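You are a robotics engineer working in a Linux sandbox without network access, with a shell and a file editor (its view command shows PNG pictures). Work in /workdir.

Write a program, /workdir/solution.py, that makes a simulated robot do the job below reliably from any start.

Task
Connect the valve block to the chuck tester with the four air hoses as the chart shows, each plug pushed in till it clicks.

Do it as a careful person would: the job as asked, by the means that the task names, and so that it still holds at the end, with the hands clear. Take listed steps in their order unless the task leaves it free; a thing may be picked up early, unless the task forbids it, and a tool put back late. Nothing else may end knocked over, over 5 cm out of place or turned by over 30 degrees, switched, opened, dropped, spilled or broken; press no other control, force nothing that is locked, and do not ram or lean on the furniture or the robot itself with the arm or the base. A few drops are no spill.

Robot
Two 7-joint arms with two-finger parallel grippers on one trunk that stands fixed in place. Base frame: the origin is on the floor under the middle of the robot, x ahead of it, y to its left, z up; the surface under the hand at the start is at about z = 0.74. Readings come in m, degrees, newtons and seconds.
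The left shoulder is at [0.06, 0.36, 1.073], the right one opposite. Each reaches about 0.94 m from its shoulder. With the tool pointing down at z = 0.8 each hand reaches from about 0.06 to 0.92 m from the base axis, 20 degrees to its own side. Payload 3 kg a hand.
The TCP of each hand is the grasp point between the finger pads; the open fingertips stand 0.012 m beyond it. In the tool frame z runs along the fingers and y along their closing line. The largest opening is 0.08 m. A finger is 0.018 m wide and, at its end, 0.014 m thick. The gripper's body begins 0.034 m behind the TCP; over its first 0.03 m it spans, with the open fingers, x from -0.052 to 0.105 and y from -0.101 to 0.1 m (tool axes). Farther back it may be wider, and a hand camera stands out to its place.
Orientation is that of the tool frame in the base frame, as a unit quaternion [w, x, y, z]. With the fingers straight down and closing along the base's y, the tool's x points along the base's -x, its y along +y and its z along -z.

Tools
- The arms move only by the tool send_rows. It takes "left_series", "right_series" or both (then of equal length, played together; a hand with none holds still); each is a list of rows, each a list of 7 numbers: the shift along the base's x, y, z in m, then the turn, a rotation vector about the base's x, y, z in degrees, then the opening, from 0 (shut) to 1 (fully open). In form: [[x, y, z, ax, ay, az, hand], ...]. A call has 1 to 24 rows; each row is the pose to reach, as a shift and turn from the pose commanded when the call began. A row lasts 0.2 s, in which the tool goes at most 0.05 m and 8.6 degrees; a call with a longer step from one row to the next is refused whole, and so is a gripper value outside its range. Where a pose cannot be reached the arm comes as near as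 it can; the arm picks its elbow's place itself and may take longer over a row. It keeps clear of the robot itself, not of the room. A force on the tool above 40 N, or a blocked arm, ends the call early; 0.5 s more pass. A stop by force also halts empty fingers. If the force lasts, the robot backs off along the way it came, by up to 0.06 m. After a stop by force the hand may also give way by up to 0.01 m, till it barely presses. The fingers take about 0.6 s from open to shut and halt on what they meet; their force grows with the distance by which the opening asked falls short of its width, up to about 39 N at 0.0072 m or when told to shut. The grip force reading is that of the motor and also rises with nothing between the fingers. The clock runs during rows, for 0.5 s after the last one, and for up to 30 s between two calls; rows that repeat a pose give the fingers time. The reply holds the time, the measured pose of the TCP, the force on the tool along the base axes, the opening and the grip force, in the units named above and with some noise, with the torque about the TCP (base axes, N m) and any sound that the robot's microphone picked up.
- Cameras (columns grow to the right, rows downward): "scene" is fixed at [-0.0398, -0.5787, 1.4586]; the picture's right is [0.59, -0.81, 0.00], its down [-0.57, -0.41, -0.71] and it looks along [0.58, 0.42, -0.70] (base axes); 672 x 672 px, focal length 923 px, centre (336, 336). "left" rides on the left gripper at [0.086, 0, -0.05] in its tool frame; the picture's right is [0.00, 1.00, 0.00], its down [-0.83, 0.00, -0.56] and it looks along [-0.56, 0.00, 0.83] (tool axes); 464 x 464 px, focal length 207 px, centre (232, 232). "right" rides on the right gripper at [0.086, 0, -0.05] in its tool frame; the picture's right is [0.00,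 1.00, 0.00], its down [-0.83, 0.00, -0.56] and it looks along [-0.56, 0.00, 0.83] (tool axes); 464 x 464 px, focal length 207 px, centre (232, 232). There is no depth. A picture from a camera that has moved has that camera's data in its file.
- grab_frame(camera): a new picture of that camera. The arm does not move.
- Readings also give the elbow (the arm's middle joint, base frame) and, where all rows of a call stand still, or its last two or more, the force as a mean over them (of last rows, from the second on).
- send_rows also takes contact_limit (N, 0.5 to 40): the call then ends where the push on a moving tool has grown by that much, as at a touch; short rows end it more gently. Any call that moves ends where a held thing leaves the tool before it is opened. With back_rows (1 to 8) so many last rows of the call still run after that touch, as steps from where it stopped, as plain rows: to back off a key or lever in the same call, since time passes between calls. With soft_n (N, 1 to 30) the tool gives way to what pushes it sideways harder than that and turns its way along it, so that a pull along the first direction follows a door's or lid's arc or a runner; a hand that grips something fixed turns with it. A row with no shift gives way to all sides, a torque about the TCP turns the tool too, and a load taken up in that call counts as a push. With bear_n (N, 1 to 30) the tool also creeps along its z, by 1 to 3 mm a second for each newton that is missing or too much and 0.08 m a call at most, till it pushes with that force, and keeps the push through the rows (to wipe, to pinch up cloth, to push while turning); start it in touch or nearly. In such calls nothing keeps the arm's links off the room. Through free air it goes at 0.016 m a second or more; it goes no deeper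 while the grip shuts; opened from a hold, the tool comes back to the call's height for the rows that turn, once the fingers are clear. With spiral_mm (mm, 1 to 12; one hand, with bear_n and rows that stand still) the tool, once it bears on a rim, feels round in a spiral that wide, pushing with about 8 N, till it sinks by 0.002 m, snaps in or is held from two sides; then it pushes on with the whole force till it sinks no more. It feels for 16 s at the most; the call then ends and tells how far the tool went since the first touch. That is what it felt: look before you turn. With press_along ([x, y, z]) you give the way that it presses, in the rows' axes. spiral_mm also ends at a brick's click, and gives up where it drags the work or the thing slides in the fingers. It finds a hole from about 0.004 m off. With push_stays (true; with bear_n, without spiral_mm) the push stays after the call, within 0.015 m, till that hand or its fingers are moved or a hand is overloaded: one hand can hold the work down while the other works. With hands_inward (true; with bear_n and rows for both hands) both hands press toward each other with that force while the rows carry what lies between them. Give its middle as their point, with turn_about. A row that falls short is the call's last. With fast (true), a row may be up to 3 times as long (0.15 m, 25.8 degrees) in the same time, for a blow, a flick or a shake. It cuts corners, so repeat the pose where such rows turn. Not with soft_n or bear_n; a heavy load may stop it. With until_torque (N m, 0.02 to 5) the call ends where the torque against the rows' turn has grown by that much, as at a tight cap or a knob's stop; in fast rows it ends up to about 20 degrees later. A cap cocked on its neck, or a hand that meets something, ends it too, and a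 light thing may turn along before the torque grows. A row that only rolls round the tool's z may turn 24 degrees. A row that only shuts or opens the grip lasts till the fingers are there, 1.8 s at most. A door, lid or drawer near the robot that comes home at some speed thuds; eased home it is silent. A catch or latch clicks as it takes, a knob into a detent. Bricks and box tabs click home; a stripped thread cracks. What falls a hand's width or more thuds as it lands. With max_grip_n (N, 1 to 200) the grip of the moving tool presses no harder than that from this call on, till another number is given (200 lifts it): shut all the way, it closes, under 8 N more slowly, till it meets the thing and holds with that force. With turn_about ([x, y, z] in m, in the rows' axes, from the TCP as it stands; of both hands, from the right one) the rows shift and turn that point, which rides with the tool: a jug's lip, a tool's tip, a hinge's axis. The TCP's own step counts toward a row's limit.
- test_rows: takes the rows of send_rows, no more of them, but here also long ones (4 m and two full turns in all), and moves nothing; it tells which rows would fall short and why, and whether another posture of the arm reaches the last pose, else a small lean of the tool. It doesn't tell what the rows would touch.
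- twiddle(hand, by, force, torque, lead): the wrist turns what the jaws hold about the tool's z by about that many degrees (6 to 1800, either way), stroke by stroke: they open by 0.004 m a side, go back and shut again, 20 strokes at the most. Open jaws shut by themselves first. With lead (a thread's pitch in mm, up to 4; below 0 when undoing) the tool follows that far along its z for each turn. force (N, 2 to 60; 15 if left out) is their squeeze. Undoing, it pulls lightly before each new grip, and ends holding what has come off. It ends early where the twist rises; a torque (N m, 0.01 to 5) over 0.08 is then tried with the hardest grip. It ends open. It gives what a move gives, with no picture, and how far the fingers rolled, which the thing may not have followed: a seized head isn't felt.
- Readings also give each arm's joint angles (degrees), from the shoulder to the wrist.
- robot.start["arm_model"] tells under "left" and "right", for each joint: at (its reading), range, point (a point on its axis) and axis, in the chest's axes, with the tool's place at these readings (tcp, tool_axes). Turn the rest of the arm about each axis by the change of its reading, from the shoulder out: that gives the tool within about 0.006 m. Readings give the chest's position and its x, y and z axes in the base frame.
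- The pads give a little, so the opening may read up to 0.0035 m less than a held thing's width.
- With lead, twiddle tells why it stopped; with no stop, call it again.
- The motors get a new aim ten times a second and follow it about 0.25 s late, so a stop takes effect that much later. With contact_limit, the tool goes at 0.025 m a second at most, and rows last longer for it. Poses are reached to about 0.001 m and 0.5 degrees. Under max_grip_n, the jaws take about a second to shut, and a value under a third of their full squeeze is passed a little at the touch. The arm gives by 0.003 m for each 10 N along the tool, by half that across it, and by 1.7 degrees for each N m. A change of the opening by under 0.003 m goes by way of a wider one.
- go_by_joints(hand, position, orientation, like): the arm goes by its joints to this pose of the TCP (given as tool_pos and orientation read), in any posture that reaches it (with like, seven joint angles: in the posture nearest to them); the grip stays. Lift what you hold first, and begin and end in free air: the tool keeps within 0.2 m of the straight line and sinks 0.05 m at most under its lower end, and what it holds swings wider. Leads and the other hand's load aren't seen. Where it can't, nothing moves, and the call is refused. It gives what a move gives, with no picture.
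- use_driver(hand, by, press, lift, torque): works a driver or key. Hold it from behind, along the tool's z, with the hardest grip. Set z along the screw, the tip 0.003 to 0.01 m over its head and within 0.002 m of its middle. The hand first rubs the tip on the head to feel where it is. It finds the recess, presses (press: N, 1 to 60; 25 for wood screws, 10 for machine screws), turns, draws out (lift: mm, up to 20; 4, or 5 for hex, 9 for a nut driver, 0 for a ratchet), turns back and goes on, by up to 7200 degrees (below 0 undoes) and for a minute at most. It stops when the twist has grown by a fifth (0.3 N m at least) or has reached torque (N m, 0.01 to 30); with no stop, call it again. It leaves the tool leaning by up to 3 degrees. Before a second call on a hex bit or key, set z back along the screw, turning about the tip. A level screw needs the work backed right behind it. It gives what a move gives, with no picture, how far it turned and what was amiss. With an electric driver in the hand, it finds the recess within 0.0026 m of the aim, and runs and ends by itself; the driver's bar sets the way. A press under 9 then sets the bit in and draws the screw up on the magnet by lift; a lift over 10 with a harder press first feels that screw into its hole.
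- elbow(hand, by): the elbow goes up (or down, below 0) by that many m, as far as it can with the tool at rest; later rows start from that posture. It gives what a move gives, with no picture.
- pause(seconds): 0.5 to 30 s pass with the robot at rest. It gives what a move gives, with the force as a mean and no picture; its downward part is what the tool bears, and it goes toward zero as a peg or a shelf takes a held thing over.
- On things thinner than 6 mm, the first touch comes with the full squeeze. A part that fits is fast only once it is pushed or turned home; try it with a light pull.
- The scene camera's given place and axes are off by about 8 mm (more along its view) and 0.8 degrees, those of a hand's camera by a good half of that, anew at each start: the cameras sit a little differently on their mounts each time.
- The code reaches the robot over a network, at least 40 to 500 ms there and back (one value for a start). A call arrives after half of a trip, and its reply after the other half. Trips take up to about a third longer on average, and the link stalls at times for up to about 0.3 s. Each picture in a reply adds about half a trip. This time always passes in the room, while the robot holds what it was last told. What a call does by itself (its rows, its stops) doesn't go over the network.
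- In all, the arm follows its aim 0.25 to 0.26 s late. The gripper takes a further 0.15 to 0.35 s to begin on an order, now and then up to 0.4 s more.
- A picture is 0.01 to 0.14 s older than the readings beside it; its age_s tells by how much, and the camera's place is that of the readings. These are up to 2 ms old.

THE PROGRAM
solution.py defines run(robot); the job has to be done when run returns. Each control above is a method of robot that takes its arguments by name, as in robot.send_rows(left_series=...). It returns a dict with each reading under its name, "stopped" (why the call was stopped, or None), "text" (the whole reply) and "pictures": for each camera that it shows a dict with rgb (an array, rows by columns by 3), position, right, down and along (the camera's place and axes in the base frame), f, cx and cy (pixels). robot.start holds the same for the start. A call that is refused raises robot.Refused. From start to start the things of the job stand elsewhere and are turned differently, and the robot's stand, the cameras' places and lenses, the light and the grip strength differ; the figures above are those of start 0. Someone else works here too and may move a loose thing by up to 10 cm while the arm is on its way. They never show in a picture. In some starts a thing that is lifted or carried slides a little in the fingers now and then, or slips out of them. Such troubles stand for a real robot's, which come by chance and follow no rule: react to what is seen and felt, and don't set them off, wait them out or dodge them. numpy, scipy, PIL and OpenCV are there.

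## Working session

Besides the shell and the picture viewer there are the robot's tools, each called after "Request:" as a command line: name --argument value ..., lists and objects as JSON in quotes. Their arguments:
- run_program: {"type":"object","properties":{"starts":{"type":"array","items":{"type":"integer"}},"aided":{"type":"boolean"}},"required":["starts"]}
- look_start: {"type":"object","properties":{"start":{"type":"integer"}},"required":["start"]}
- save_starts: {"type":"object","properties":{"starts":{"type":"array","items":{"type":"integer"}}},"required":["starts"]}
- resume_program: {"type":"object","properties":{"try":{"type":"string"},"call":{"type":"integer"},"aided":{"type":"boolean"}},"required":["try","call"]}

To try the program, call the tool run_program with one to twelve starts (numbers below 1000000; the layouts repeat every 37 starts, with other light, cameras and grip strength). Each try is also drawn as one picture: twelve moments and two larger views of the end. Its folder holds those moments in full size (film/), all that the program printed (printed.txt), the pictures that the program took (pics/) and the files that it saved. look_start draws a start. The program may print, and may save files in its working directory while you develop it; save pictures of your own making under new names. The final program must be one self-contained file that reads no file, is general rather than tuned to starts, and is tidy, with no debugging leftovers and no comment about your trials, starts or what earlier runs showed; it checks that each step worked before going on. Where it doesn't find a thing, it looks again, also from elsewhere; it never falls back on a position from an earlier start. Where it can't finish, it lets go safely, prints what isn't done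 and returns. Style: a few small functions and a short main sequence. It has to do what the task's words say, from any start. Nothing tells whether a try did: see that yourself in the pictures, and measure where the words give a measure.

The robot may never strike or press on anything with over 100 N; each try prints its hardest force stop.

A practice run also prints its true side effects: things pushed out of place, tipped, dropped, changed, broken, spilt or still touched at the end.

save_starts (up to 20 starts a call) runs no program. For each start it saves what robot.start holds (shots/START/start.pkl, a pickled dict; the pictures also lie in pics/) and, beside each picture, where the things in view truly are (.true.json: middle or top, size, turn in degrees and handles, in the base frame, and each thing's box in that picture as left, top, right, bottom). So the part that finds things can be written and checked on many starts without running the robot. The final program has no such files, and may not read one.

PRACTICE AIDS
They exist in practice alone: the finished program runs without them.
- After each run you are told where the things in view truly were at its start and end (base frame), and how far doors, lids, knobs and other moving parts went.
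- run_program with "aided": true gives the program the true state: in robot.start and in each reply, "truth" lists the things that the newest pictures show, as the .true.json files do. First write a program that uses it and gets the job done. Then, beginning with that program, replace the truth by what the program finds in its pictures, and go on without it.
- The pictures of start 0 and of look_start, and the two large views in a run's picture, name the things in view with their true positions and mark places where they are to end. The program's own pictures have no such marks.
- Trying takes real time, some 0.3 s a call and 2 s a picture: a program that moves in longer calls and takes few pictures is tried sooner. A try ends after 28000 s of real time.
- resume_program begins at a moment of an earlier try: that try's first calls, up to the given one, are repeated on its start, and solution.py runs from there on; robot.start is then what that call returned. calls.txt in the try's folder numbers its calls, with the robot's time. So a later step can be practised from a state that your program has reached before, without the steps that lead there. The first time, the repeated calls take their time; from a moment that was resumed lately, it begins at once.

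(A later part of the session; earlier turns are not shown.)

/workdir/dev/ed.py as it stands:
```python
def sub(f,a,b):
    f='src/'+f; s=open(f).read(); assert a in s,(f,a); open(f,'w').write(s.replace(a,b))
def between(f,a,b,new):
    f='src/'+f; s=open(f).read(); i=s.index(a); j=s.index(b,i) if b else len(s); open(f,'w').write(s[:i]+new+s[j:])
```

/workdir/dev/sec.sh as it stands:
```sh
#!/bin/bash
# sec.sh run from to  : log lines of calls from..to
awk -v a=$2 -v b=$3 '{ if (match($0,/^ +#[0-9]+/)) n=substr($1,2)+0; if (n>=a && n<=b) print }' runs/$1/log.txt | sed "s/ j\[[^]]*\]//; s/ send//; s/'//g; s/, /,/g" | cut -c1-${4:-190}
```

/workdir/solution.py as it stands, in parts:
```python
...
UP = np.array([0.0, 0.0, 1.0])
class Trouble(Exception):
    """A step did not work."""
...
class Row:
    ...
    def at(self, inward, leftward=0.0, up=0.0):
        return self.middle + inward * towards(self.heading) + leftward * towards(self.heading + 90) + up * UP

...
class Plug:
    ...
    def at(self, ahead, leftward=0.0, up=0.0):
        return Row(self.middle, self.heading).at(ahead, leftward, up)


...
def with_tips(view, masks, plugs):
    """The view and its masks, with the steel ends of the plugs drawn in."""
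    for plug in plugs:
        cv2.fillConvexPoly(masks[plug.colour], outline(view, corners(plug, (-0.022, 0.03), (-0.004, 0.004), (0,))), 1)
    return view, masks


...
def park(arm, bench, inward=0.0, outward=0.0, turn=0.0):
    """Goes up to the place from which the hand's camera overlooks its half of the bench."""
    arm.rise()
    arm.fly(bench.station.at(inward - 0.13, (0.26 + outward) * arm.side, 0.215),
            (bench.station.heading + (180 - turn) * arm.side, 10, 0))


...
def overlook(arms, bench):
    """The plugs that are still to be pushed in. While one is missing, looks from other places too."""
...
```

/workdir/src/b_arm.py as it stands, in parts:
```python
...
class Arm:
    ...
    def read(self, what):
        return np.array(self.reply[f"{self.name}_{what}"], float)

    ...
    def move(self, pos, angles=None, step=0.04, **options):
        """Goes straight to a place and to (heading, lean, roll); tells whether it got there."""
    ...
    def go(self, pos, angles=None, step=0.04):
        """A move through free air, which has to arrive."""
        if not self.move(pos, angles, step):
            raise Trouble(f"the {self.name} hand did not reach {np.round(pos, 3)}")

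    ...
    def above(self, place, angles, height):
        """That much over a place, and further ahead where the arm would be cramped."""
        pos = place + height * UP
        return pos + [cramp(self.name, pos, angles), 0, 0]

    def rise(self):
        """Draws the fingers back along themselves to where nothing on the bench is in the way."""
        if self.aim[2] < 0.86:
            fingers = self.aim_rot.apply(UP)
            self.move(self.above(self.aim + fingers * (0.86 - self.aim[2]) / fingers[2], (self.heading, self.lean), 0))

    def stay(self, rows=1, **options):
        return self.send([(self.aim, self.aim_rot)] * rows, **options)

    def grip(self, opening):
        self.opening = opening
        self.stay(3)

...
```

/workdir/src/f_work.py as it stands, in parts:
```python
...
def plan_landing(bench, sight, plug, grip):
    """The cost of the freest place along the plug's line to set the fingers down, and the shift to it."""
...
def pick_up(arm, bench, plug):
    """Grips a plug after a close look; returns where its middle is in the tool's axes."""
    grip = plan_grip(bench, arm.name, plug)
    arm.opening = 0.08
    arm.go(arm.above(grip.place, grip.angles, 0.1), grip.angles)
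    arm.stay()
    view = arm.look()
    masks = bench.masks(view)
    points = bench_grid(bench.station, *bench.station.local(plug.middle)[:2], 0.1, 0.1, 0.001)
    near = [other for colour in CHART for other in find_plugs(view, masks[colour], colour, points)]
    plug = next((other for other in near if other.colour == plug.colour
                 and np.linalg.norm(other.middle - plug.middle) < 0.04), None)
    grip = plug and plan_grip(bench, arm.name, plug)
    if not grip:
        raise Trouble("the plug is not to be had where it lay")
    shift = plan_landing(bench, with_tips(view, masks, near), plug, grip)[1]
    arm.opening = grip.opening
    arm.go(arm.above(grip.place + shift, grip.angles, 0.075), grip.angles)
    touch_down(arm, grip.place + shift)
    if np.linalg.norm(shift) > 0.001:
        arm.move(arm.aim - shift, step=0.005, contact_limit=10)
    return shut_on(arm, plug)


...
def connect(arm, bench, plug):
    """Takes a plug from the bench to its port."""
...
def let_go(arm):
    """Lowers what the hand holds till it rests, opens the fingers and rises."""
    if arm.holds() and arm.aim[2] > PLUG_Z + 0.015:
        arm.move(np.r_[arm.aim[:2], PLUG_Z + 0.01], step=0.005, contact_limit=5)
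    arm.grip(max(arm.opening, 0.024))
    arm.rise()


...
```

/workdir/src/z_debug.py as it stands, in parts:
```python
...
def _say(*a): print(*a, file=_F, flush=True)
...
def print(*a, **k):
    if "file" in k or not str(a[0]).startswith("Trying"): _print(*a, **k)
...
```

Request:
run_program --starts '[1,2,5,9,14,27]'

```text
start 1: the program ran to its end; ended at 742 s after 356 calls; force stops 0; side effects: none; picture: runs/028_start1/film.png
truly, at the start (base frame, m): red air hose middle [0.542, 0.041, 0.744]; red hose plug middle [0.52, 0.286, 0.748], turned -162.0 degrees; red hose plug middle [0.564, -0.203, 0.748], turned -158.0 degrees; blue air hose middle [0.326, -0.037, 0.744]; blue hose plug middle [0.297, 0.207, 0.748], turned -160.0 degrees; blue hose plug middle [0.355, -0.28, 0.748], turned -163.0 degrees; yellow air hose middle [0.485, 0.017, 0.744]; yellow hose plug middle [0.451, 0.26, 0.748], turned -153.0 degrees; yellow hose plug middle [0.518, -0.227, 0.748], turned -154.0 degrees; green air hose middle [0.378, 0.094, 0.744]; green hose plug middle [0.354, 0.339, 0.748], turned -162.0 degrees; green hose plug middle [0.401, -0.15, 0.748], turned -162.0 degrees; hose chart middle [0.812, 0.025, 0.873], turned -86.0 degrees
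truly, at the end (base frame, m): red air hose middle [0.458, 0.058, 0.761]; red hose plug middle [0.56, 0.21, 0.785], turned -24.0 degrees; red hose plug middle [0.56, -0.09, 0.785], turned 144.0 degrees; blue air hose middle [0.453, 0.018, 0.773]; blue hose plug middle [0.56, 0.17, 0.785], turned -73.0 degrees; blue hose plug middle [0.56, -0.13, 0.785], turned 85.0 degrees; yellow air hose middle [0.434, 0.055, 0.764]; yellow hose plug middle [0.56, 0.13, 0.785], turned -74.0 degrees; yellow hose plug middle [0.56, -0.01, 0.785], turned 91.0 degrees; green air hose middle [0.435, 0.013, 0.762]; green hose plug middle [0.56, 0.09, 0.785], turned -77.0 degrees; green hose plug middle [0.56, -0.05, 0.785], turned 90.0 degrees; brass height sleeve middle [0.49, -0.46, 0.794], turned -90.0 degrees; round anvil middle [0.37, -0.46, 0.757], turned -90.0 degrees; anvil holder middle [0.37, -0.46, 0.747], turned -90.0 degrees
All eight plugs have clicked in and are seen home.
~rL J ~rR J ~rR J rL yL+15 <drop0> !check_hold@111 gL rR-25 yL !pick_up@166 ^yL yL !check_hold@198 J yL (22:14,1) yR-5 <drop1> !check_hold@241 yR-40 !pick_up@256 ^yR yR bL gR bR

start 2: the program ran to its end; ended at 742 s after 374 calls; force stops 2, the hardest at 57 N; side effects: none; picture: runs/028_start2/film.png
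truly, at the start (base frame, m): red air hose middle [0.472, -0.095, 0.745]; red hose plug middle [0.415, 0.144, 0.748], turned -174.0 degrees; red hose plug middle [0.537, -0.331, 0.748], turned -2.0 degrees; blue air hose middle [0.317, -0.096, 0.744]; blue hose plug middle [0.304, 0.15, 0.748], turned -164.0 degrees; blue hose plug middle [0.33, -0.341, 0.748], turned -167.0 degrees; yellow air hose middle [0.491, -0.115, 0.744]; yellow hose plug middle [0.52, 0.127, 0.748], turned -169.0 degrees; yellow hose plug middle [0.455, -0.356, 0.748], turned 176.0 degrees; green air hose middle [0.343, -0.013, 0.744]; green hose plug middle [0.345, 0.233, 0.748], turned -169.0 degrees; green hose plug middle [0.34, -0.258, 0.748], turned -168.0 degrees; hose chart middle [0.794, -0.123, 0.873], turned -88.0 degrees; brass height sleeve middle [0.49, -0.56, 0.794], turned -90.0 degrees; anvil holder middle [0.37, -0.56, 0.747], turned -90.0 degrees
truly, at the end (base frame, m): red air hose middle [0.46, -0.05, 0.768]; red hose plug middle [0.558, 0.11, 0.785], turned -89.0 degrees; red hose plug middle [0.559, -0.19, 0.785], turned -92.0 degrees; blue air hose middle [0.453, -0.079, 0.777]; blue hose plug middle [0.56, 0.07, 0.785], turned -95.0 degrees; blue hose plug middle [0.56, -0.23, 0.785], turned -36.0 degrees; yellow air hose middle [0.452, -0.067, 0.764]; yellow hose plug middle [0.56, 0.03, 0.785], turned -78.0 degrees; yellow hose plug middle [0.56, -0.11, 0.785], turned -162.0 degrees; green air hose middle [0.45, -0.113, 0.765]; green hose plug middle [0.56, -0.01, 0.785], turned -90.0 degrees; green hose plug middle [0.56, -0.15, 0.785], turned -89.0 degrees; brass height sleeve middle [0.49, -0.56, 0.794], turned -90.0 degrees; round anvil middle [0.37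, -0.56, 0.757], turned -90.0 degrees; anvil holder middle [0.37, -0.56, 0.747], turned -90.0 degrees; hose chart middle [0.794, -0.123, 0.873], turned -88.0 degrees
All eight plugs have clicked in and are seen home.
~yL J ~rR J yR+25 yL rR <drop0> !check_hold@120 rR !pick_up@134 ^rR rL rR gL <drop1> !check_hold@225 gL !pick_up@239 ^gL ~gL ^gL !draw_out@274 ~gL F@286 F@287 J gR (22:9,3) (22:6,0) gL bR bL

start 5: the program ran to its end; ended at 586 s after 317 calls; force stops 0; side effects: none; picture: runs/028_start5/film.png
truly, at the start (base frame, m): red air hose middle [0.517, -0.207, 0.745]; red hose plug middle [0.603, 0.016, 0.748], turned -128.0 degrees; red hose plug middle [0.512, -0.448, 0.748], turned 161.0 degrees; blue air hose middle [0.384, -0.15, 0.745]; blue hose plug middle [0.419, 0.091, 0.748], turned -110.0 degrees; blue hose plug middle [0.383, -0.396, 0.748], turned 86.0 degrees; yellow air hose middle [0.577, -0.186, 0.744]; yellow hose plug middle [0.522, 0.053, 0.748], turned -138.0 degrees; yellow hose plug middle [0.632, -0.425, 0.748], turned -144.0 degrees; green air hose middle [0.396, -0.082, 0.744]; green hose plug middle [0.359, 0.16, 0.748], turned -169.0 degrees; green hose plug middle [0.432, -0.325, 0.748], turned -170.0 degrees; brass height sleeve middle [0.54, -0.61, 0.794], turned -90.0 degrees; round anvil middle [0.42, -0.61, 0.757], turned -90.0 degrees; anvil holder middle [0.42, -0.61, 0.747], turned -90.0 degrees
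truly, at the end (base frame, m): red air hose middle [0.501, -0.091, 0.77]; red hose plug middle [0.61, 0.06, 0.785], turned -84.0 degrees; red hose plug middle [0.61, -0.239, 0.785], turned -63.0 degrees; blue air hose middle [0.504, -0.132, 0.767]; blue hose plug middle [0.61, 0.02, 0.785], turned -141.0 degrees; blue hose plug middle [0.61, -0.28, 0.785], turned 174.0 degrees; yellow air hose middle [0.486, -0.104, 0.762]; yellow hose plug middle [0.61, -0.02, 0.785], turned -54.0 degrees; yellow hose plug middle [0.61, -0.16, 0.785], turned 64.0 degrees; green air hose middle [0.494, -0.139, 0.766]; green hose plug middle [0.61, -0.06, 0.785], turned -99.0 degrees; green hose plug middle [0.611, -0.2, 0.785], turned -128.0 degrees; brass height sleeve middle [0.54, -0.61, 0.794], turned -90.0 degrees; round anvil middle [0.42, -0.61, 0.757], turned -90.0 degrees; anvil holder middle [0.42, -0.61, 0.747], turned -90.0 degrees; hose chart middle [0.798, -0.192, 0.873], turned -90.0 degrees
All eight plugs have clicked in and are seen home.
~yL ~rL ~yR gR bR <drop1> !check_hold@104 bR+5 (22:13,1) rL+35 (22:27,1) (30:0,0) !push_in@147 yL-25 rL+15 <drop2> !check_hold@194 ^rL rL yR bL+10 gL rR

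start 9: the program ran to its end; ended at 982 s after 679 calls; force stops 2, the hardest at 46 N; side effects: none; picture: runs/028_start9/film.png
truly, at the start (base frame, m): red air hose middle [0.471, -0.074, 0.744]; red hose plug middle [0.416, 0.165, 0.748], turned -166.0 degrees; red hose plug middle [0.524, -0.314, 0.748], turned -174.0 degrees; blue air hose middle [0.3, 0.052, 0.744]; blue hose plug middle [0.286, 0.297, 0.748], turned -164.0 degrees; blue hose plug middle [0.314, -0.193, 0.748], turned -167.0 degrees; yellow air hose middle [0.477, 0.008, 0.744]; yellow hose plug middle [0.435, 0.25, 0.748], turned -165.0 degrees; yellow hose plug middle [0.525, -0.232, 0.748], turned -167.0 degrees; green air hose middle [0.373, 0.044, 0.744]; green hose plug middle [0.37, 0.29, 0.748], turned -167.0 degrees; green hose plug middle [0.376, -0.201, 0.748], turned -166.0 degrees; hose chart middle [0.802, -0.075, 0.873], turned -96.0 degrees; brass height sleeve middle [0.49, -0.51, 0.794], turned -90.0 degrees
truly, at the end (base frame, m): red air hose middle [0.462, 0.022, 0.763]; red hose plug middle [0.56, 0.16, 0.785], turned 87.0 degrees; red hose plug middle [0.56, -0.14, 0.785], turned 81.0 degrees; blue air hose middle [0.329, 0.135, 0.741]; blue hose plug middle [0.56, 0.12, 0.785], turned 90.0 degrees; blue hose plug middle [0.172, 0.147, 0.592], turned -76.0 degrees; yellow air hose middle [0.434, 0.005, 0.763]; yellow hose plug middle [0.56, 0.08, 0.785], turned 8.0 degrees; yellow hose plug middle [0.56, -0.06, 0.785], turned 150.0 degrees; green air hose middle [0.434, -0.034, 0.766]; green hose plug middle [0.56, 0.04, 0.785], turned 30.0 degrees; green hose plug middle [0.56, -0.1, 0.785], turned -134.0 degrees; brass height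 sleeve middle [0.49, -0.51, 0.794], turned -90.0 degrees; round anvil middle [0.37, -0.51, 0.757], turned -90.0 degrees; anvil holder middle [0.37, -0.51, 0.747], turned -90.0 degrees; hose chart middle [0.802, -0.075, 0.873], turned -96.0 degrees
Not plugged in: blue in OPEN.
~yR J yL yR+35 <drop1> !check_hold@88 yR+30 (22:15,-0) rL rR+15 gR gL bL <drop2> !check_hold@210 J bL-10 !connect@229 F@238 F@240 J RErL ^bL !draw_out@260 ~bL ^bR !draw_out@291 ^bR !draw_out@313 ^bR !draw_out@335 bL (22:12,2) rR J ^bR !draw_out@437 ^bR !draw_out@459 ^bR !draw_out@481 ^bR !draw_out@503 ^bR !draw_out@525 ^bR !draw_out@547 ^bR !draw_out@569 ^bR !draw_out@591 ^bR !draw_out@613 ^bR !draw_out@635 ^bR !draw_out@657

start 14: the program ran to its end; ended at 276 s after 162 calls; force stops 8, the hardest at 62 N; side effects: at red hose is still touched; picture: runs/028_start14/film.png
truly, at the start (base frame, m): red air hose middle [0.51, -0.19, 0.744]; red hose plug middle [0.473, 0.053, 0.748], turned -158.0 degrees; red hose plug middle [0.547, -0.433, 0.748], turned -155.0 degrees; blue air hose middle [0.376, -0.178, 0.744]; blue hose plug middle [0.353, 0.066, 0.748], turned -161.0 degrees; blue hose plug middle [0.399, -0.423, 0.748], turned -165.0 degrees; yellow air hose middle [0.523, -0.061, 0.744]; yellow hose plug middle [0.47, 0.179, 0.748], turned -149.0 degrees; yellow hose plug middle [0.575, -0.301, 0.748], turned -149.0 degrees; green air hose middle [0.404, -0.054, 0.744]; green hose plug middle [0.393, 0.192, 0.748], turned -166.0 degrees; green hose plug middle [0.414, -0.299, 0.748], turned -165.0 degrees; brass height sleeve middle [0.54, -0.61, 0.794], turned -90.0 degrees; hose chart middle [0.868, -0.092, 0.873], turned -89.0 degrees; round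 anvil middle [0.42, -0.61, 0.757], turned -90.0 degrees; anvil holder middle [0.42, -0.61, 0.747], turned -90.0 degrees
truly, at the end (base frame, m): red air hose middle [0.539, -0.14, 0.845]; red hose plug middle [0.608, 0.058, 0.786], turned -95.0 degrees; red hose plug middle [0.558, -0.317, 0.802], turned -24.0 degrees; blue air hose middle [0.372, -0.18, 0.744]; blue hose plug middle [0.353, 0.065, 0.748], turned -170.0 degrees; blue hose plug middle [0.369, -0.425, 0.748], turned 167.0 degrees; yellow air hose middle [0.452, -0.171, 0.762]; yellow hose plug middle [0.61, -0.02, 0.785], turned 16.0 degrees; yellow hose plug middle [0.386, -0.397, 0.748], turned -2.0 degrees; green air hose middle [0.397, -0.05, 0.744]; green hose plug middle [0.394, 0.195, 0.748], turned -167.0 degrees; green hose plug middle [0.415, -0.293, 0.748], turned -164.0 degrees; round anvil middle [0.42, -0.61, 0.757], turned -90.0 degrees; anvil holder middle [0.42, -0.61, 0.747], turned -90.0 degrees; hose chart middle [0.868, -0.092, 0.873], turned -89.0 degrees
Giving up: the right hand did not get clear.
Not plugged in: blue in 2, blue in OPEN, yellow in BLOW, green in 4, green in SEAT.
~yR J yL rL yR <drop1> !check_hold@107 rR+5 yR-60 !connect@144 F@153 F@154 J F@155 F@156 J F@157 F@158 J F@159 F@160

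start 27: the program ran to its end; ended at 546 s after 311 calls; force stops 0; side effects: none; picture: runs/028_start27/film.png
truly, at the start (base frame, m): red air hose middle [0.579, -0.064, 0.748]; red hose plug middle [0.535, 0.176, 0.748], turned -159.0 degrees; red hose plug middle [0.569, -0.307, 0.748], turned -12.0 degrees; blue air hose middle [0.426, -0.085, 0.744]; blue hose plug middle [0.429, 0.161, 0.748], turned -168.0 degrees; blue hose plug middle [0.423, -0.33, 0.748], turned -171.0 degrees; yellow air hose middle [0.619, 0.004, 0.744]; yellow hose plug middle [0.583, 0.247, 0.748], turned -152.0 degrees; yellow hose plug middle [0.654, -0.239, 0.748], turned -153.0 degrees; green air hose middle [0.533, -0.013, 0.744]; green hose plug middle [0.471, 0.225, 0.748], turned -172.0 degrees; green hose plug middle [0.623, -0.24, 0.748], turned -179.0 degrees; brass height sleeve middle [0.59, -0.51, 0.794], turned -90.0 degrees; round anvil middle [0.47, -0.51, 0.757], turned -90.0 degrees; anvil holder middle [0.47, -0.51, 0.747], turned -90.0 degrees
truly, at the end (base frame, m): red air hose middle [0.554, 0.009, 0.771]; red hose plug middle [0.66, 0.16, 0.785], turned 90.0 degrees; red hose plug middle [0.66, -0.14, 0.785], turned -125.0 degrees; blue air hose middle [0.553, -0.031, 0.775]; blue hose plug middle [0.661, 0.12, 0.785], turned -92.0 degrees; blue hose plug middle [0.66, -0.18, 0.785], turned 98.0 degrees; yellow air hose middle [0.535, 0.004, 0.762]; yellow hose plug middle [0.66, 0.08, 0.785], turned 8.0 degrees; yellow hose plug middle [0.66, -0.06, 0.785], turned -133.0 degrees; green air hose middle [0.535, -0.036, 0.765]; green hose plug middle [0.66, 0.04, 0.785], turned -98.0 degrees; green hose plug middle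 [0.66, -0.1, 0.785], turned 150.0 degrees; brass height sleeve middle [0.59, -0.51, 0.794], turned -90.0 degrees; round anvil middle [0.47, -0.51, 0.757], turned -90.0 degrees; anvil holder middle [0.47, -0.51, 0.747], turned -90.0 degrees
All eight plugs have clicked in and are seen home.
~gR J ~yR J ~yL J yL-10 yR rL <drop2> !check_hold@132 rL gR rR gL <drop0> !check_hold@212 ^gL gL bR bL
```

```bash
cd /workdir && dev/sec.sh 028_start14 133 156 150 | grep -v "effort\|gap" | sed 's/press_along: \[[^]]*\]//; s/stopped in row//'; dev/sec.sh 028_start9 220 241 150 | grep -v "effort\|gap" | sed 's/stopped in row//'; ls runs/028_start14/film runs/028_start14/pics | tail -8; python - <<'EOF'
from PIL import Image
im=Image.open('runs/028_start14/film.png'); print(im.size)
EOF
```

```text
   #134 t234.9 r n13 pos[525.4,-300.7,928.2] e[0.6,0.3,-0.2] F[-0.5,1.5,-0.6] w0.0798   
   #135 t238.1 r n13 pos[560.2,-232.3,857.5] e[0.5,0.5,0.8] F[0.2,0.2,0.5] w0.0798   
   #136 t238.9 r n1 pos[560.4,-232.7,857.5] e[0.7,0.1,0.8] F[0.0,0.1,-0.3] w0.0798   
   landing 1.58 -60
   #138 t240.7 r n3 pos[499.4,-211.6,830.2] e[1.7,0.8,-1.0] F[-0.5,-0.5,0.3] w0.0242   
   #139 t241.7 r n2 pos[497.7,-211.9,781.0] e[-0.0,0.5,-1.2] F[0.0,0.8,-0.1] w0.0242   
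   #140 t242.4 r n1 pos[497.6,-212.0,781.0] e[-0.1,0.4,-1.2] F[0.3,0.0,-0.4] w0.0242   
   #141 t245.1 r n9 pos[498.6,-211.9,759.1] e[0.8,0.7,2.4] F[-1.0,0.6,0.1] w0.0242 {contact_limit: 5}   9 (right hand): the force on the
   #142 t248.3 r n13 pos[556.0,-227.5,759.2] e[-0.6,-0.1,0.1] F[-1.4,0.0,-0.4] w0.0242 {contact_limit: 10}  
   #143 t249.9 r n3 pos[556.0,-227.5,759.3] e[-0.6,-0.1,0.2] F[-0.2,0.0,-0.3] w0.0174   
   held [1.6,0.0,12.6]
   #144 t251.3 r n4 pos[554.9,-226.2,799.5] e[-1.7,1.2,-4.6] F[1.5,4.3,-12.0] w0.0175   
!! connect: the hose is caught
lay_aside @144 right 
   #145 t253.5 r n8 pos[519.2,-228.4,803.8] e[2.6,-0.9,-0.3] F[5.5,-1.3,-3.6] w0.0175   
   #146 t254.3 r n1 pos[518.5,-229.0,801.4] e[1.9,-1.5,0.2] F[4.9,-0.7,-2.4] w0.0175 {contact_limit: 6}  
   #147 t256.5 r n22 pos[507.8,-252.4,801.6] e[40.5,71.4,0.4] F[5.1,3.0,-3.5] w0.0175 {contact_limit: 6}   8 (right hand): the force on 
   #148 t257.3 r n1 pos[507.2,-251.8,787.0] e[-0.6,0.6,0.8] F[2.6,2.2,-1.3] w0.0173   
   #149 t258.1 r n1 pos[507.2,-251.8,786.9] e[-0.6,0.6,0.7] F[1.6,1.5,-1.2] w0.0173   
   #150 t260.4 r n9 pos[507.1,-251.9,760.1] e[-1.0,0.8,0.3] F[2.3,1.5,-0.6] w0.0173 {contact_limit: 5}  
   #151 t262.7 r n3 pos[506.3,-253.5,759.1] e[-1.8,-0.8,-0.7] F[0.9,1.0,-0.5] w0.0238   
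   #152 t263.9 r n3 pos[477.6,-237.0,853.6] e[1.6,-2.0,-6.4] F[18.5,0.9,-16.9] w0.0256   
   #153 t265.4 r n22 pos[481.0,-248.5,864.8] e[-8.9,120.7,-135.3] F[17.5,10.7,-20.2] w0.0246    5 (right hand): the force on the tool pa
   #154 t266.7 r n5 pos[485.4,-253.9,870.4] e[-4.5,115.3,-129.7] F[14.6,14.1,-21.0] w0.0278    2 (right hand): the force on the tool pas
   #155 t267.9 go_b r n0 pos[492.3,-257.4,871.6] e[2.4,111.8,-128.5] F[9.4,17.6,-17.0] w0.0274 {hand: right,position: [0.48993731864386525,-0.36921342
   #156 t268.9 r n18 pos[492.4,-254.6,874.5] e[2.5,114.6,-125.6] F[9.4,17.3,-15.7] w0.0275    3 (right hand): the force on the tool pass
   #220 t387.4 l n12 pos[504.0,163.0,855.8] e[0.2,0.9,-0.9] F[-0.1,-0.2,0.3] w0.0798   
   #221 t388.2 l n1 pos[503.7,162.8,855.6] e[-0.1,0.7,-1.1] F[-0.4,0.0,-0.8] w0.0798   
   landing 1.4 -10
   #223 t389.6 l n2 pos[494.6,155.3,830.8] e[-0.4,-0.2,-0.4] F[-0.4,-0.8,0.7] w0.0439   
   #224 t390.5 l n2 pos[493.5,154.9,782.2] e[-1.5,-0.6,0.0] F[-0.6,0.9,-0.4] w0.0439   
   #225 t391.3 l n1 pos[493.4,155.0,782.2] e[-1.6,-0.5,0.0] F[0.0,0.2,-0.6] w0.0439   
   #226 t393.7 l n9 pos[494.7,155.5,755.7] e[-1.1,-0.3,-0.4] F[0.1,0.3,0.5] w0.0439 {contact_limit: 5}  
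   #227 t394.7 l n2 pos[502.5,162.1,756.1] e[-0.9,-0.1,-0.0] F[-0.2,0.0,0.4] w0.0439 {contact_limit: 10}  
   #228 t396.3 l n3 pos[502.5,162.0,756.1] e[-0.9,-0.2,-0.0] F[-0.3,-0.3,0.8] w0.0174   
   held [3.0,0.0,9.7]
   #229 t397.6 l n4 pos[501.4,159.7,796.9] e[-2.0,-2.5,-4.2] F[0.8,-4.0,-10.6] w0.0172   
!! connect: the hose is caught
lay_aside @229 left 
   #230 t399.8 l n8 pos[464.3,162.0,799.9] e[0.9,-0.0,-1.2] F[5.3,-2.3,-3.2] w0.0172   
   #231 t400.6 l n1 pos[464.2,162.1,799.8] e[0.8,0.1,-1.4] F[5.8,-1.2,-3.5] w0.0172 {contact_limit: 6}  
   #232 t402.4 l n13 pos[451.5,174.9,800.7] e[36.3,-28.3,-0.5] F[5.3,-3.2,-2.7] w0.0172 {contact_limit: 6}   6 (left hand): the force on
   #233 t403.2 l n1 pos[450.7,175.6,786.1] e[-0.8,0.7,-0.1] F[3.1,-2.1,-0.8] w0.0172   
   #234 t404.0 l n1 pos[450.8,175.7,785.7] e[-0.7,0.8,-0.5] F[3.7,-2.3,-0.5] w0.0172   
   #235 t406.5 l n9 pos[450.6,175.6,767.1] e[-1.3,1.1,6.7] F[2.7,-2.5,-0.1] w0.0172 {contact_limit: 5}   9 (left hand): the force on the
   #236 t407.7 l n2 pos[450.6,174.9,764.0] e[0.0,-0.7,6.0] F[4.3,-1.8,0.1] w0.0172 {contact_limit: 5}   2 (left hand): the force on the 
   #237 t410.5 l n3 pos[451.9,174.4,764.7] e[1.3,-0.5,0.7] F[0.5,-0.7,-0.6] w0.0237   
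   #238 t412.9 l n3 pos[434.5,159.6,848.9] e[14.9,2.0,-11.1] F[4.8,-2.6,-3.6] w0.0251    3 (left hand): the force on the tool passed its
   #239 t413.7 l n1 pos[433.7,157.9,856.3] e[2.7,0.4,-3.7] F[8.3,-2.0,-8.0] w0.0255   
   #240 t415.8 l n22 pos[436.7,177.1,894.3] e[-0.8,-71.7,-105.8] F[0.1,-0.2,0.0] w0.0237    8 (left hand): the force on the tool passed 
   #241 t417.2 l n4 pos[438.5,248.0,1000.5] e[1.0,-0.8,0.4] F[0.0,-0.1,0.3] w0.0237   
141_right.json
141_right.png
160_left.json
160_left.png
161_right.json
161_right.png
166_right.json
166_right.png
(1280, 1000)
```

```bash
cd /workdir && ls runs/028_start14/film; python - <<'EOF'
from PIL import Image
import glob
a=Image.open('runs/028_start14/film.png').crop((0,500,1280,1000))
b=Image.open('runs/028_start14/pics/166_right.png').convert('RGB'); c=Image.open('runs/028_start14/pics/141_right.png').convert('RGB')
W=Image.new('RGB',(1280,964)); W.paste(a,(0,0)); W.paste(c,(0,500)); W.paste(b,(470,500)); W.save('v/a.png')
EOF
```

```text
00_0s.png
01_18s.png
02_39s.png
03_55s.png
04_76s.png
05_97s.png
06_111s.png
07_134s.png
08_167s.png
09_198s.png
10_235s.png
11_276s.png
```

View /workdir/v/a.png

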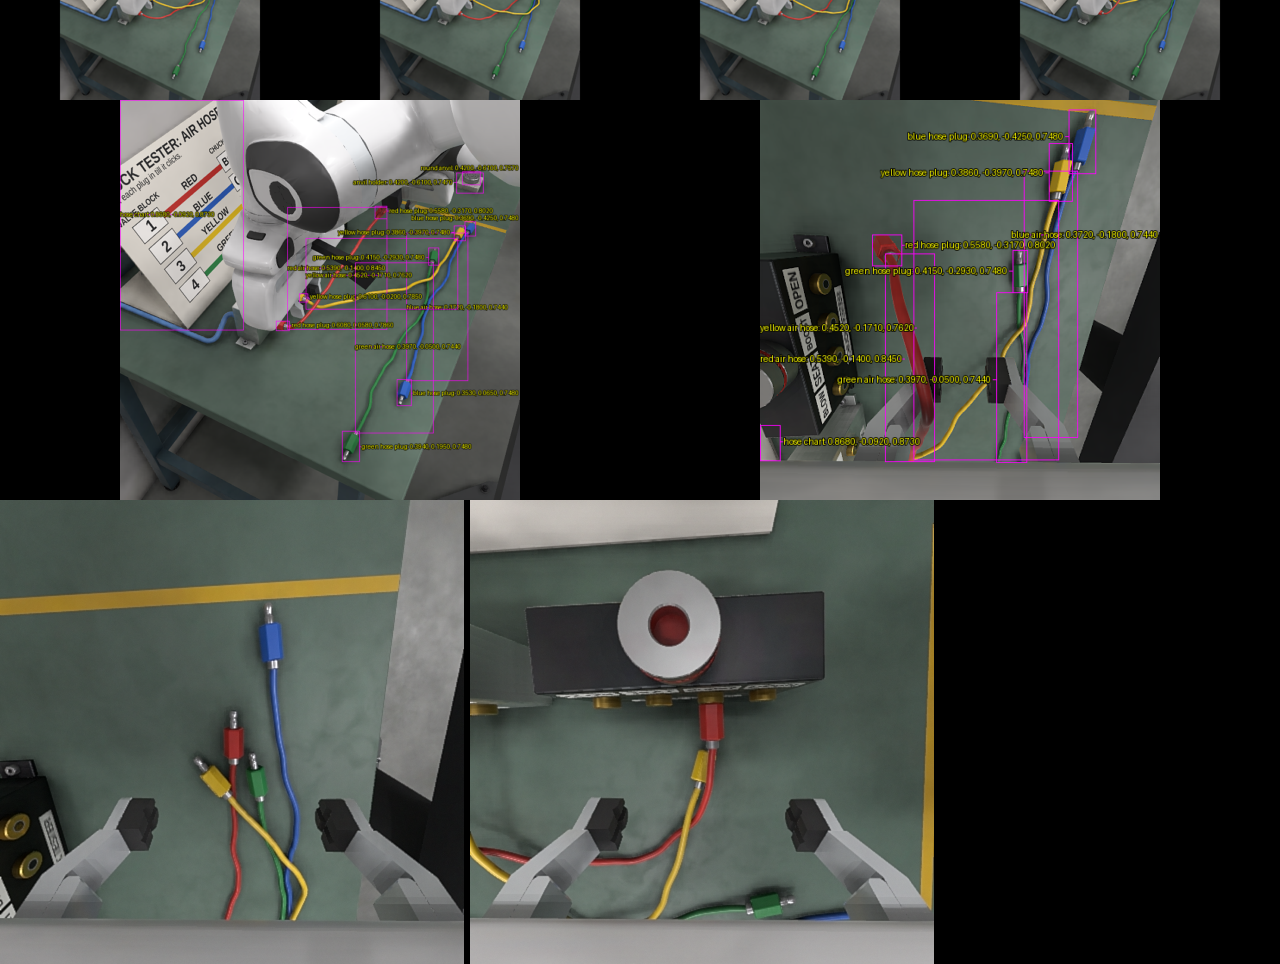

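```bash
cd /workdir && grep -H " pop\|thud" runs/02[3-8]_*/log.txt | sed "s/ j\[[^]]*\]//; s#runs/##; s#/log.txt: *# #" | awk '{print $1,$2,$5,($0 ~ / pop/ ? "pop":"") ($0 ~ /thud/ ? "thud":"")}' | tr '\n' ';'; echo; dev/sec.sh 028_start2 280 289 170 | grep -v "effort" ; grep -n "gap red [0-9]" runs/028_start2/log.txt | tail -3; grep -h -A3 "bear_n" runs/025_start5/log.txt | head -5 | sed "s/ j\[[^]]*\]//" | cut -c1-120;  grep -h -A3 "bear_n" runs/025_start2/log.txt | sed -n 6,12p | sed "s/ j\[[^]]*\]//" | cut -c1-120
```

```text
023_start7 #245 r thud;025_start1 #146 l pop;025_start1 #307 r pop;025_start1 #377 l pop;025_start1 #438 l pop;025_start1 #584 r pop;025_start2 #143 l pop;025_start2 #348 r pop;025_start2 #395 r pop;025_start2 #487 r pop;025_start3 #134 l pop;025_start3 #201 l pop;025_start3 #236 r pop;025_start3 #282 r pop;025_start5 #141 l pop;025_start5 #195 l pop;025_start5 #572 l pop;028_start14 #161 l pop;028_start9 #252 l pop;028_start9 #270 l pop;
   #280 t552.7 l n7 pos[512.3,0.8,869.0] e[0.3,-0.3,-1.4] F[-0.5,0.7,0.7] w0.0801   
   #281 t553.8 l n2 pos[511.4,3.6,793.6] e[-0.6,2.5,-2.8] F[-0.6,-0.5,-0.2] w0.0801   
   #282 t554.8 l n1 pos[511.5,3.7,793.8] e[-0.5,2.6,-2.6] F[-0.1,0.3,-0.1] w0.0801   
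   #283 t557.4 l n9 pos[511.8,2.7,769.3] e[-0.5,2.9,-2.5] F[-0.3,0.5,0.8] w0.0801 {contact_limit: 5}  
   #284 t562.1 l n14 pos[415.7,1.9,770.2] e[0.3,1.9,-1.6] F[5.6,0.2,1.5] w0.0801 {contact_limit: 10}  
   #285 t563.5 l n3 pos[400.4,23.3,854.3] e[8.6,-1.2,-5.7] F[29.2,-9.3,-12.1] w0.0801   
   #286 t564.8 l n6 pos[408.2,28.7,866.6] e[-32.2,-171.2,-133.0] F[15.5,-12.9,-7.8] w0.0791   stopped in row 1 (left hand): the force on the tool passed its limit a
   #287 t566.1 l n6 pos[413.5,37.6,882.1] e[-26.9,-162.3,-117.5] F[13.2,-13.6,-7.5] w0.0791   stopped in row 2 (left hand): the force on the tool passed its limit a
   #288 t568.7 go_b l n0 pos[440.6,199.8,999.0] e[0.2,-0.1,-0.6] F[0.3,-0.4,0.1] w0.08 {hand: left,position: [0.44039771752113105,0.19992987042076207,0.9995633255512525],
   #289 t569.7 l n1 pos[439.7,200.1,1000.0] e[-0.7,0.2,0.4] F[1.1,-0.4,0.0] w0.08   
overlook @289  
   gap red 2.8
   gap red 3.0
    bL[-266,204]h92s0.95 bR[-246,-277]h274s0.94 gL[-143,179]h110s0.93 gR[-126,-282]h247s0.90
connect @291 right green [-126.3,-281.7] h247 s0.90
pick_up @291 right green [-126.3,-281.7] h247 s0.90
494:   gap red 2.8
495:   gap red 2.7
522:   gap red 2.7
   #86 t146.4 send r n1 pos[599.2, -199.8, 793.9] e[19.0, -0.4, 0.7] F[-1.7, 0.3, 0.0] w0.0168 {'bear_n': 22, 'spiral_mm
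   #87 t148.4 send r n7 pos[596.3, -199.9, 793.8] e[3.6, -0.1, -0.1] F[9.6, 2.0, -2.0] w0.0168   
   #88 t150.2 send r n3 pos[596.3, -199.8, 793.7] e[3.6, -0.0, -0.2] F[-0.5, 0.1, -0.1] w0.0239   
   #89 t151.2 send r n2 pos[568.4, -199.5, 861.0] e[-1.2, 0.1, 1.0] F[0.8, 0.5, -0.6] w0.0239   
--
--
   #108 t231.3 send r n1 pos[543.1, -189.9, 794.1] e[14.1, 0.3, 1.3] F[-1.3, -0.8, -1.5] w0.0173 {'bear_n': 22, 'spiral_
   #109 t241.9 send r n1 pos[548.9, -190.1, 792.2] e[5.8, -0.2, -1.9] F[-2.2, -2.1, -0.8] w0.0173 {'bear_n': 30, 'spiral
   #110 t243.7 send r n3 pos[548.9, -190.1, 792.2] e[0.0, 0.0, 0.0] F[0.3, 0.3, -0.3] w0.0241   
   #111 t244.9 send r n2 pos[527.3, -189.4, 859.0] e[0.7, -0.4, -1.0] F[0.6, -0.3, -0.3] w0.0241   
   #112 t248.2 send r n13 pos[483.6, -255.3, 929.7] e[0.3, -0.6, -0.1] F[0.8, 0.0, 0.5] w0.0241   
--
```

```bash
cd /workdir && python - <<'EOF'
exec(open('dev/ed.py').read())
between('b_arm.py','    def rise(','    def stay(','''    def rise(self):
        """Draws the fingers back along themselves, clear of all on the bench; opens and gives way if a hose catches."""
        for _ in range(4):
            fingers = self.aim_rot.apply(UP)
            clear = self.above(self.aim + fingers * (0.86 - self.aim[2]) / fingers[2], (self.heading, self.lean), 0)
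            if self.aim[2] > 0.855 or self.move(clear, step=0.005, contact_limit=5):
                return
            pull = self.read("wrist_force") * [1, 1, 0]
            self.grip(0.08)
            self.move(self.aim + 0.02 * pull / (np.linalg.norm(pull) + 0.5), step=0.005, contact_limit=5)

''')
sub('f_work.py','''    shift = plan_landing(bench, with_tips(view, masks, near), plug, grip)[1]
''','''    cost, shift = plan_landing(bench, with_tips(view, masks, near), plug, grip)
    if cost > 0.9 + 0.08 * len(bench.tried[plug.colour, arm.name]):
        raise Trouble("other hoses lie over the plug")
''')
EOF
cat > src/t_hook.py <<'EOF'


# ---- test of unhooking
_plug_all = plug_all
def plug_all(arms, bench):
    arm = arms["right"]
    for end in (("green", "left"), ("green", "right")):
        plugs = overlook(arms, bench); connect(arms[end[1]], bench, plugs[end]); park(arms[end[1]], bench)
    port = bench.port("green", "right")
    for turn, dx, dy in ((-40, -0.01, -0.025), (30, -0.01, 0.025), (-65, -0.02, -0.02), (0, -0.03, -0.03)):
        overlook(arms, bench)
        if ("green", "right") not in bench.seated: break
        place = port.at(-0.072, 0, -0.025); angles = (port.heading, 20, 0)
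        arm.opening = 0.04
        arm.go(place + 0.1 * UP, angles); arm.go(place + 0.05 * UP); arm.move(place, step=0.004, contact_limit=8)
        arm.grip(0.017); _say("HOOK", turn)
        arm.move(arm.aim + [dx, dy, 0.01], (port.heading + turn, 20, 0), step=0.003, contact_limit=4)
        let_go(arm); park(arm, bench)
    overlook(arms, bench)
EOF
cat src/[a-g]_*.py src/z_debug.py src/t_hook.py > solution.py; python -m py_compile solution.py
```

```text
(no output)
```

Request:
run_program --starts '[14]'

```text
start 14: the program ran to its end; ended at 267 s after 137 calls; force stops 8, the hardest at 58 N; side effects: at green hose is still touched; picture: runs/029_start14/film.png
truly, at the start (base frame, m): red air hose middle [0.51, -0.19, 0.744]; red hose plug middle [0.473, 0.053, 0.748], turned -158.0 degrees; red hose plug middle [0.547, -0.433, 0.748], turned -155.0 degrees; blue air hose middle [0.376, -0.178, 0.744]; blue hose plug middle [0.353, 0.066, 0.748], turned -161.0 degrees; blue hose plug middle [0.399, -0.423, 0.748], turned -165.0 degrees; yellow air hose middle [0.523, -0.061, 0.744]; yellow hose plug middle [0.47, 0.179, 0.748], turned -149.0 degrees; yellow hose plug middle [0.575, -0.301, 0.748], turned -149.0 degrees; green air hose middle [0.404, -0.054, 0.744]; green hose plug middle [0.393, 0.192, 0.748], turned -166.0 degrees; green hose plug middle [0.414, -0.299, 0.748], turned -165.0 degrees; brass height sleeve middle [0.54, -0.61, 0.794], turned -90.0 degrees; hose chart middle [0.868, -0.092, 0.873], turned -89.0 degrees; round anvil middle [0.42, -0.61, 0.757], turned -90.0 degrees; anvil holder middle [0.42, -0.61, 0.747], turned -90.0 degrees
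truly, at the end (base frame, m): red air hose middle [0.51, -0.19, 0.744]; red hose plug middle [0.473, 0.053, 0.748], turned -158.0 degrees; red hose plug middle [0.547, -0.433, 0.748], turned -155.0 degrees; blue air hose middle [0.375, -0.178, 0.744]; blue hose plug middle [0.353, 0.066, 0.748], turned 179.0 degrees; blue hose plug middle [0.399, -0.423, 0.748], turned 180.0 degrees; yellow air hose middle [0.523, -0.061, 0.744]; yellow hose plug middle [0.47, 0.179, 0.748], turned -173.0 degrees; yellow hose plug middle [0.576, -0.301, 0.748], turned -178.0 degrees; green air hose middle [0.541, -0.201, 0.846]; green hose plug middle [0.609, -0.061, 0.786], turned -96.0 degrees; green hose plug middle [0.607, -0.202, 0.788], turned -50.0 degrees; round anvil middle [0.42, -0.61, 0.757], turned -90.0 degrees; anvil holder middle [0.42, -0.61, 0.747], turned -90.0 degrees; hose chart middle [0.868, -0.092, 0.873], turned -89.0 degrees
Giving up: the right hand did not get clear.
Not plugged in: red in 1, red in BOOST, blue in 2, blue in OPEN, yellow in 3, yellow in BLOW.
gL gR+5 F@128 F@129 J F@130 F@131 J F@132 F@133 J F@134 F@135
```

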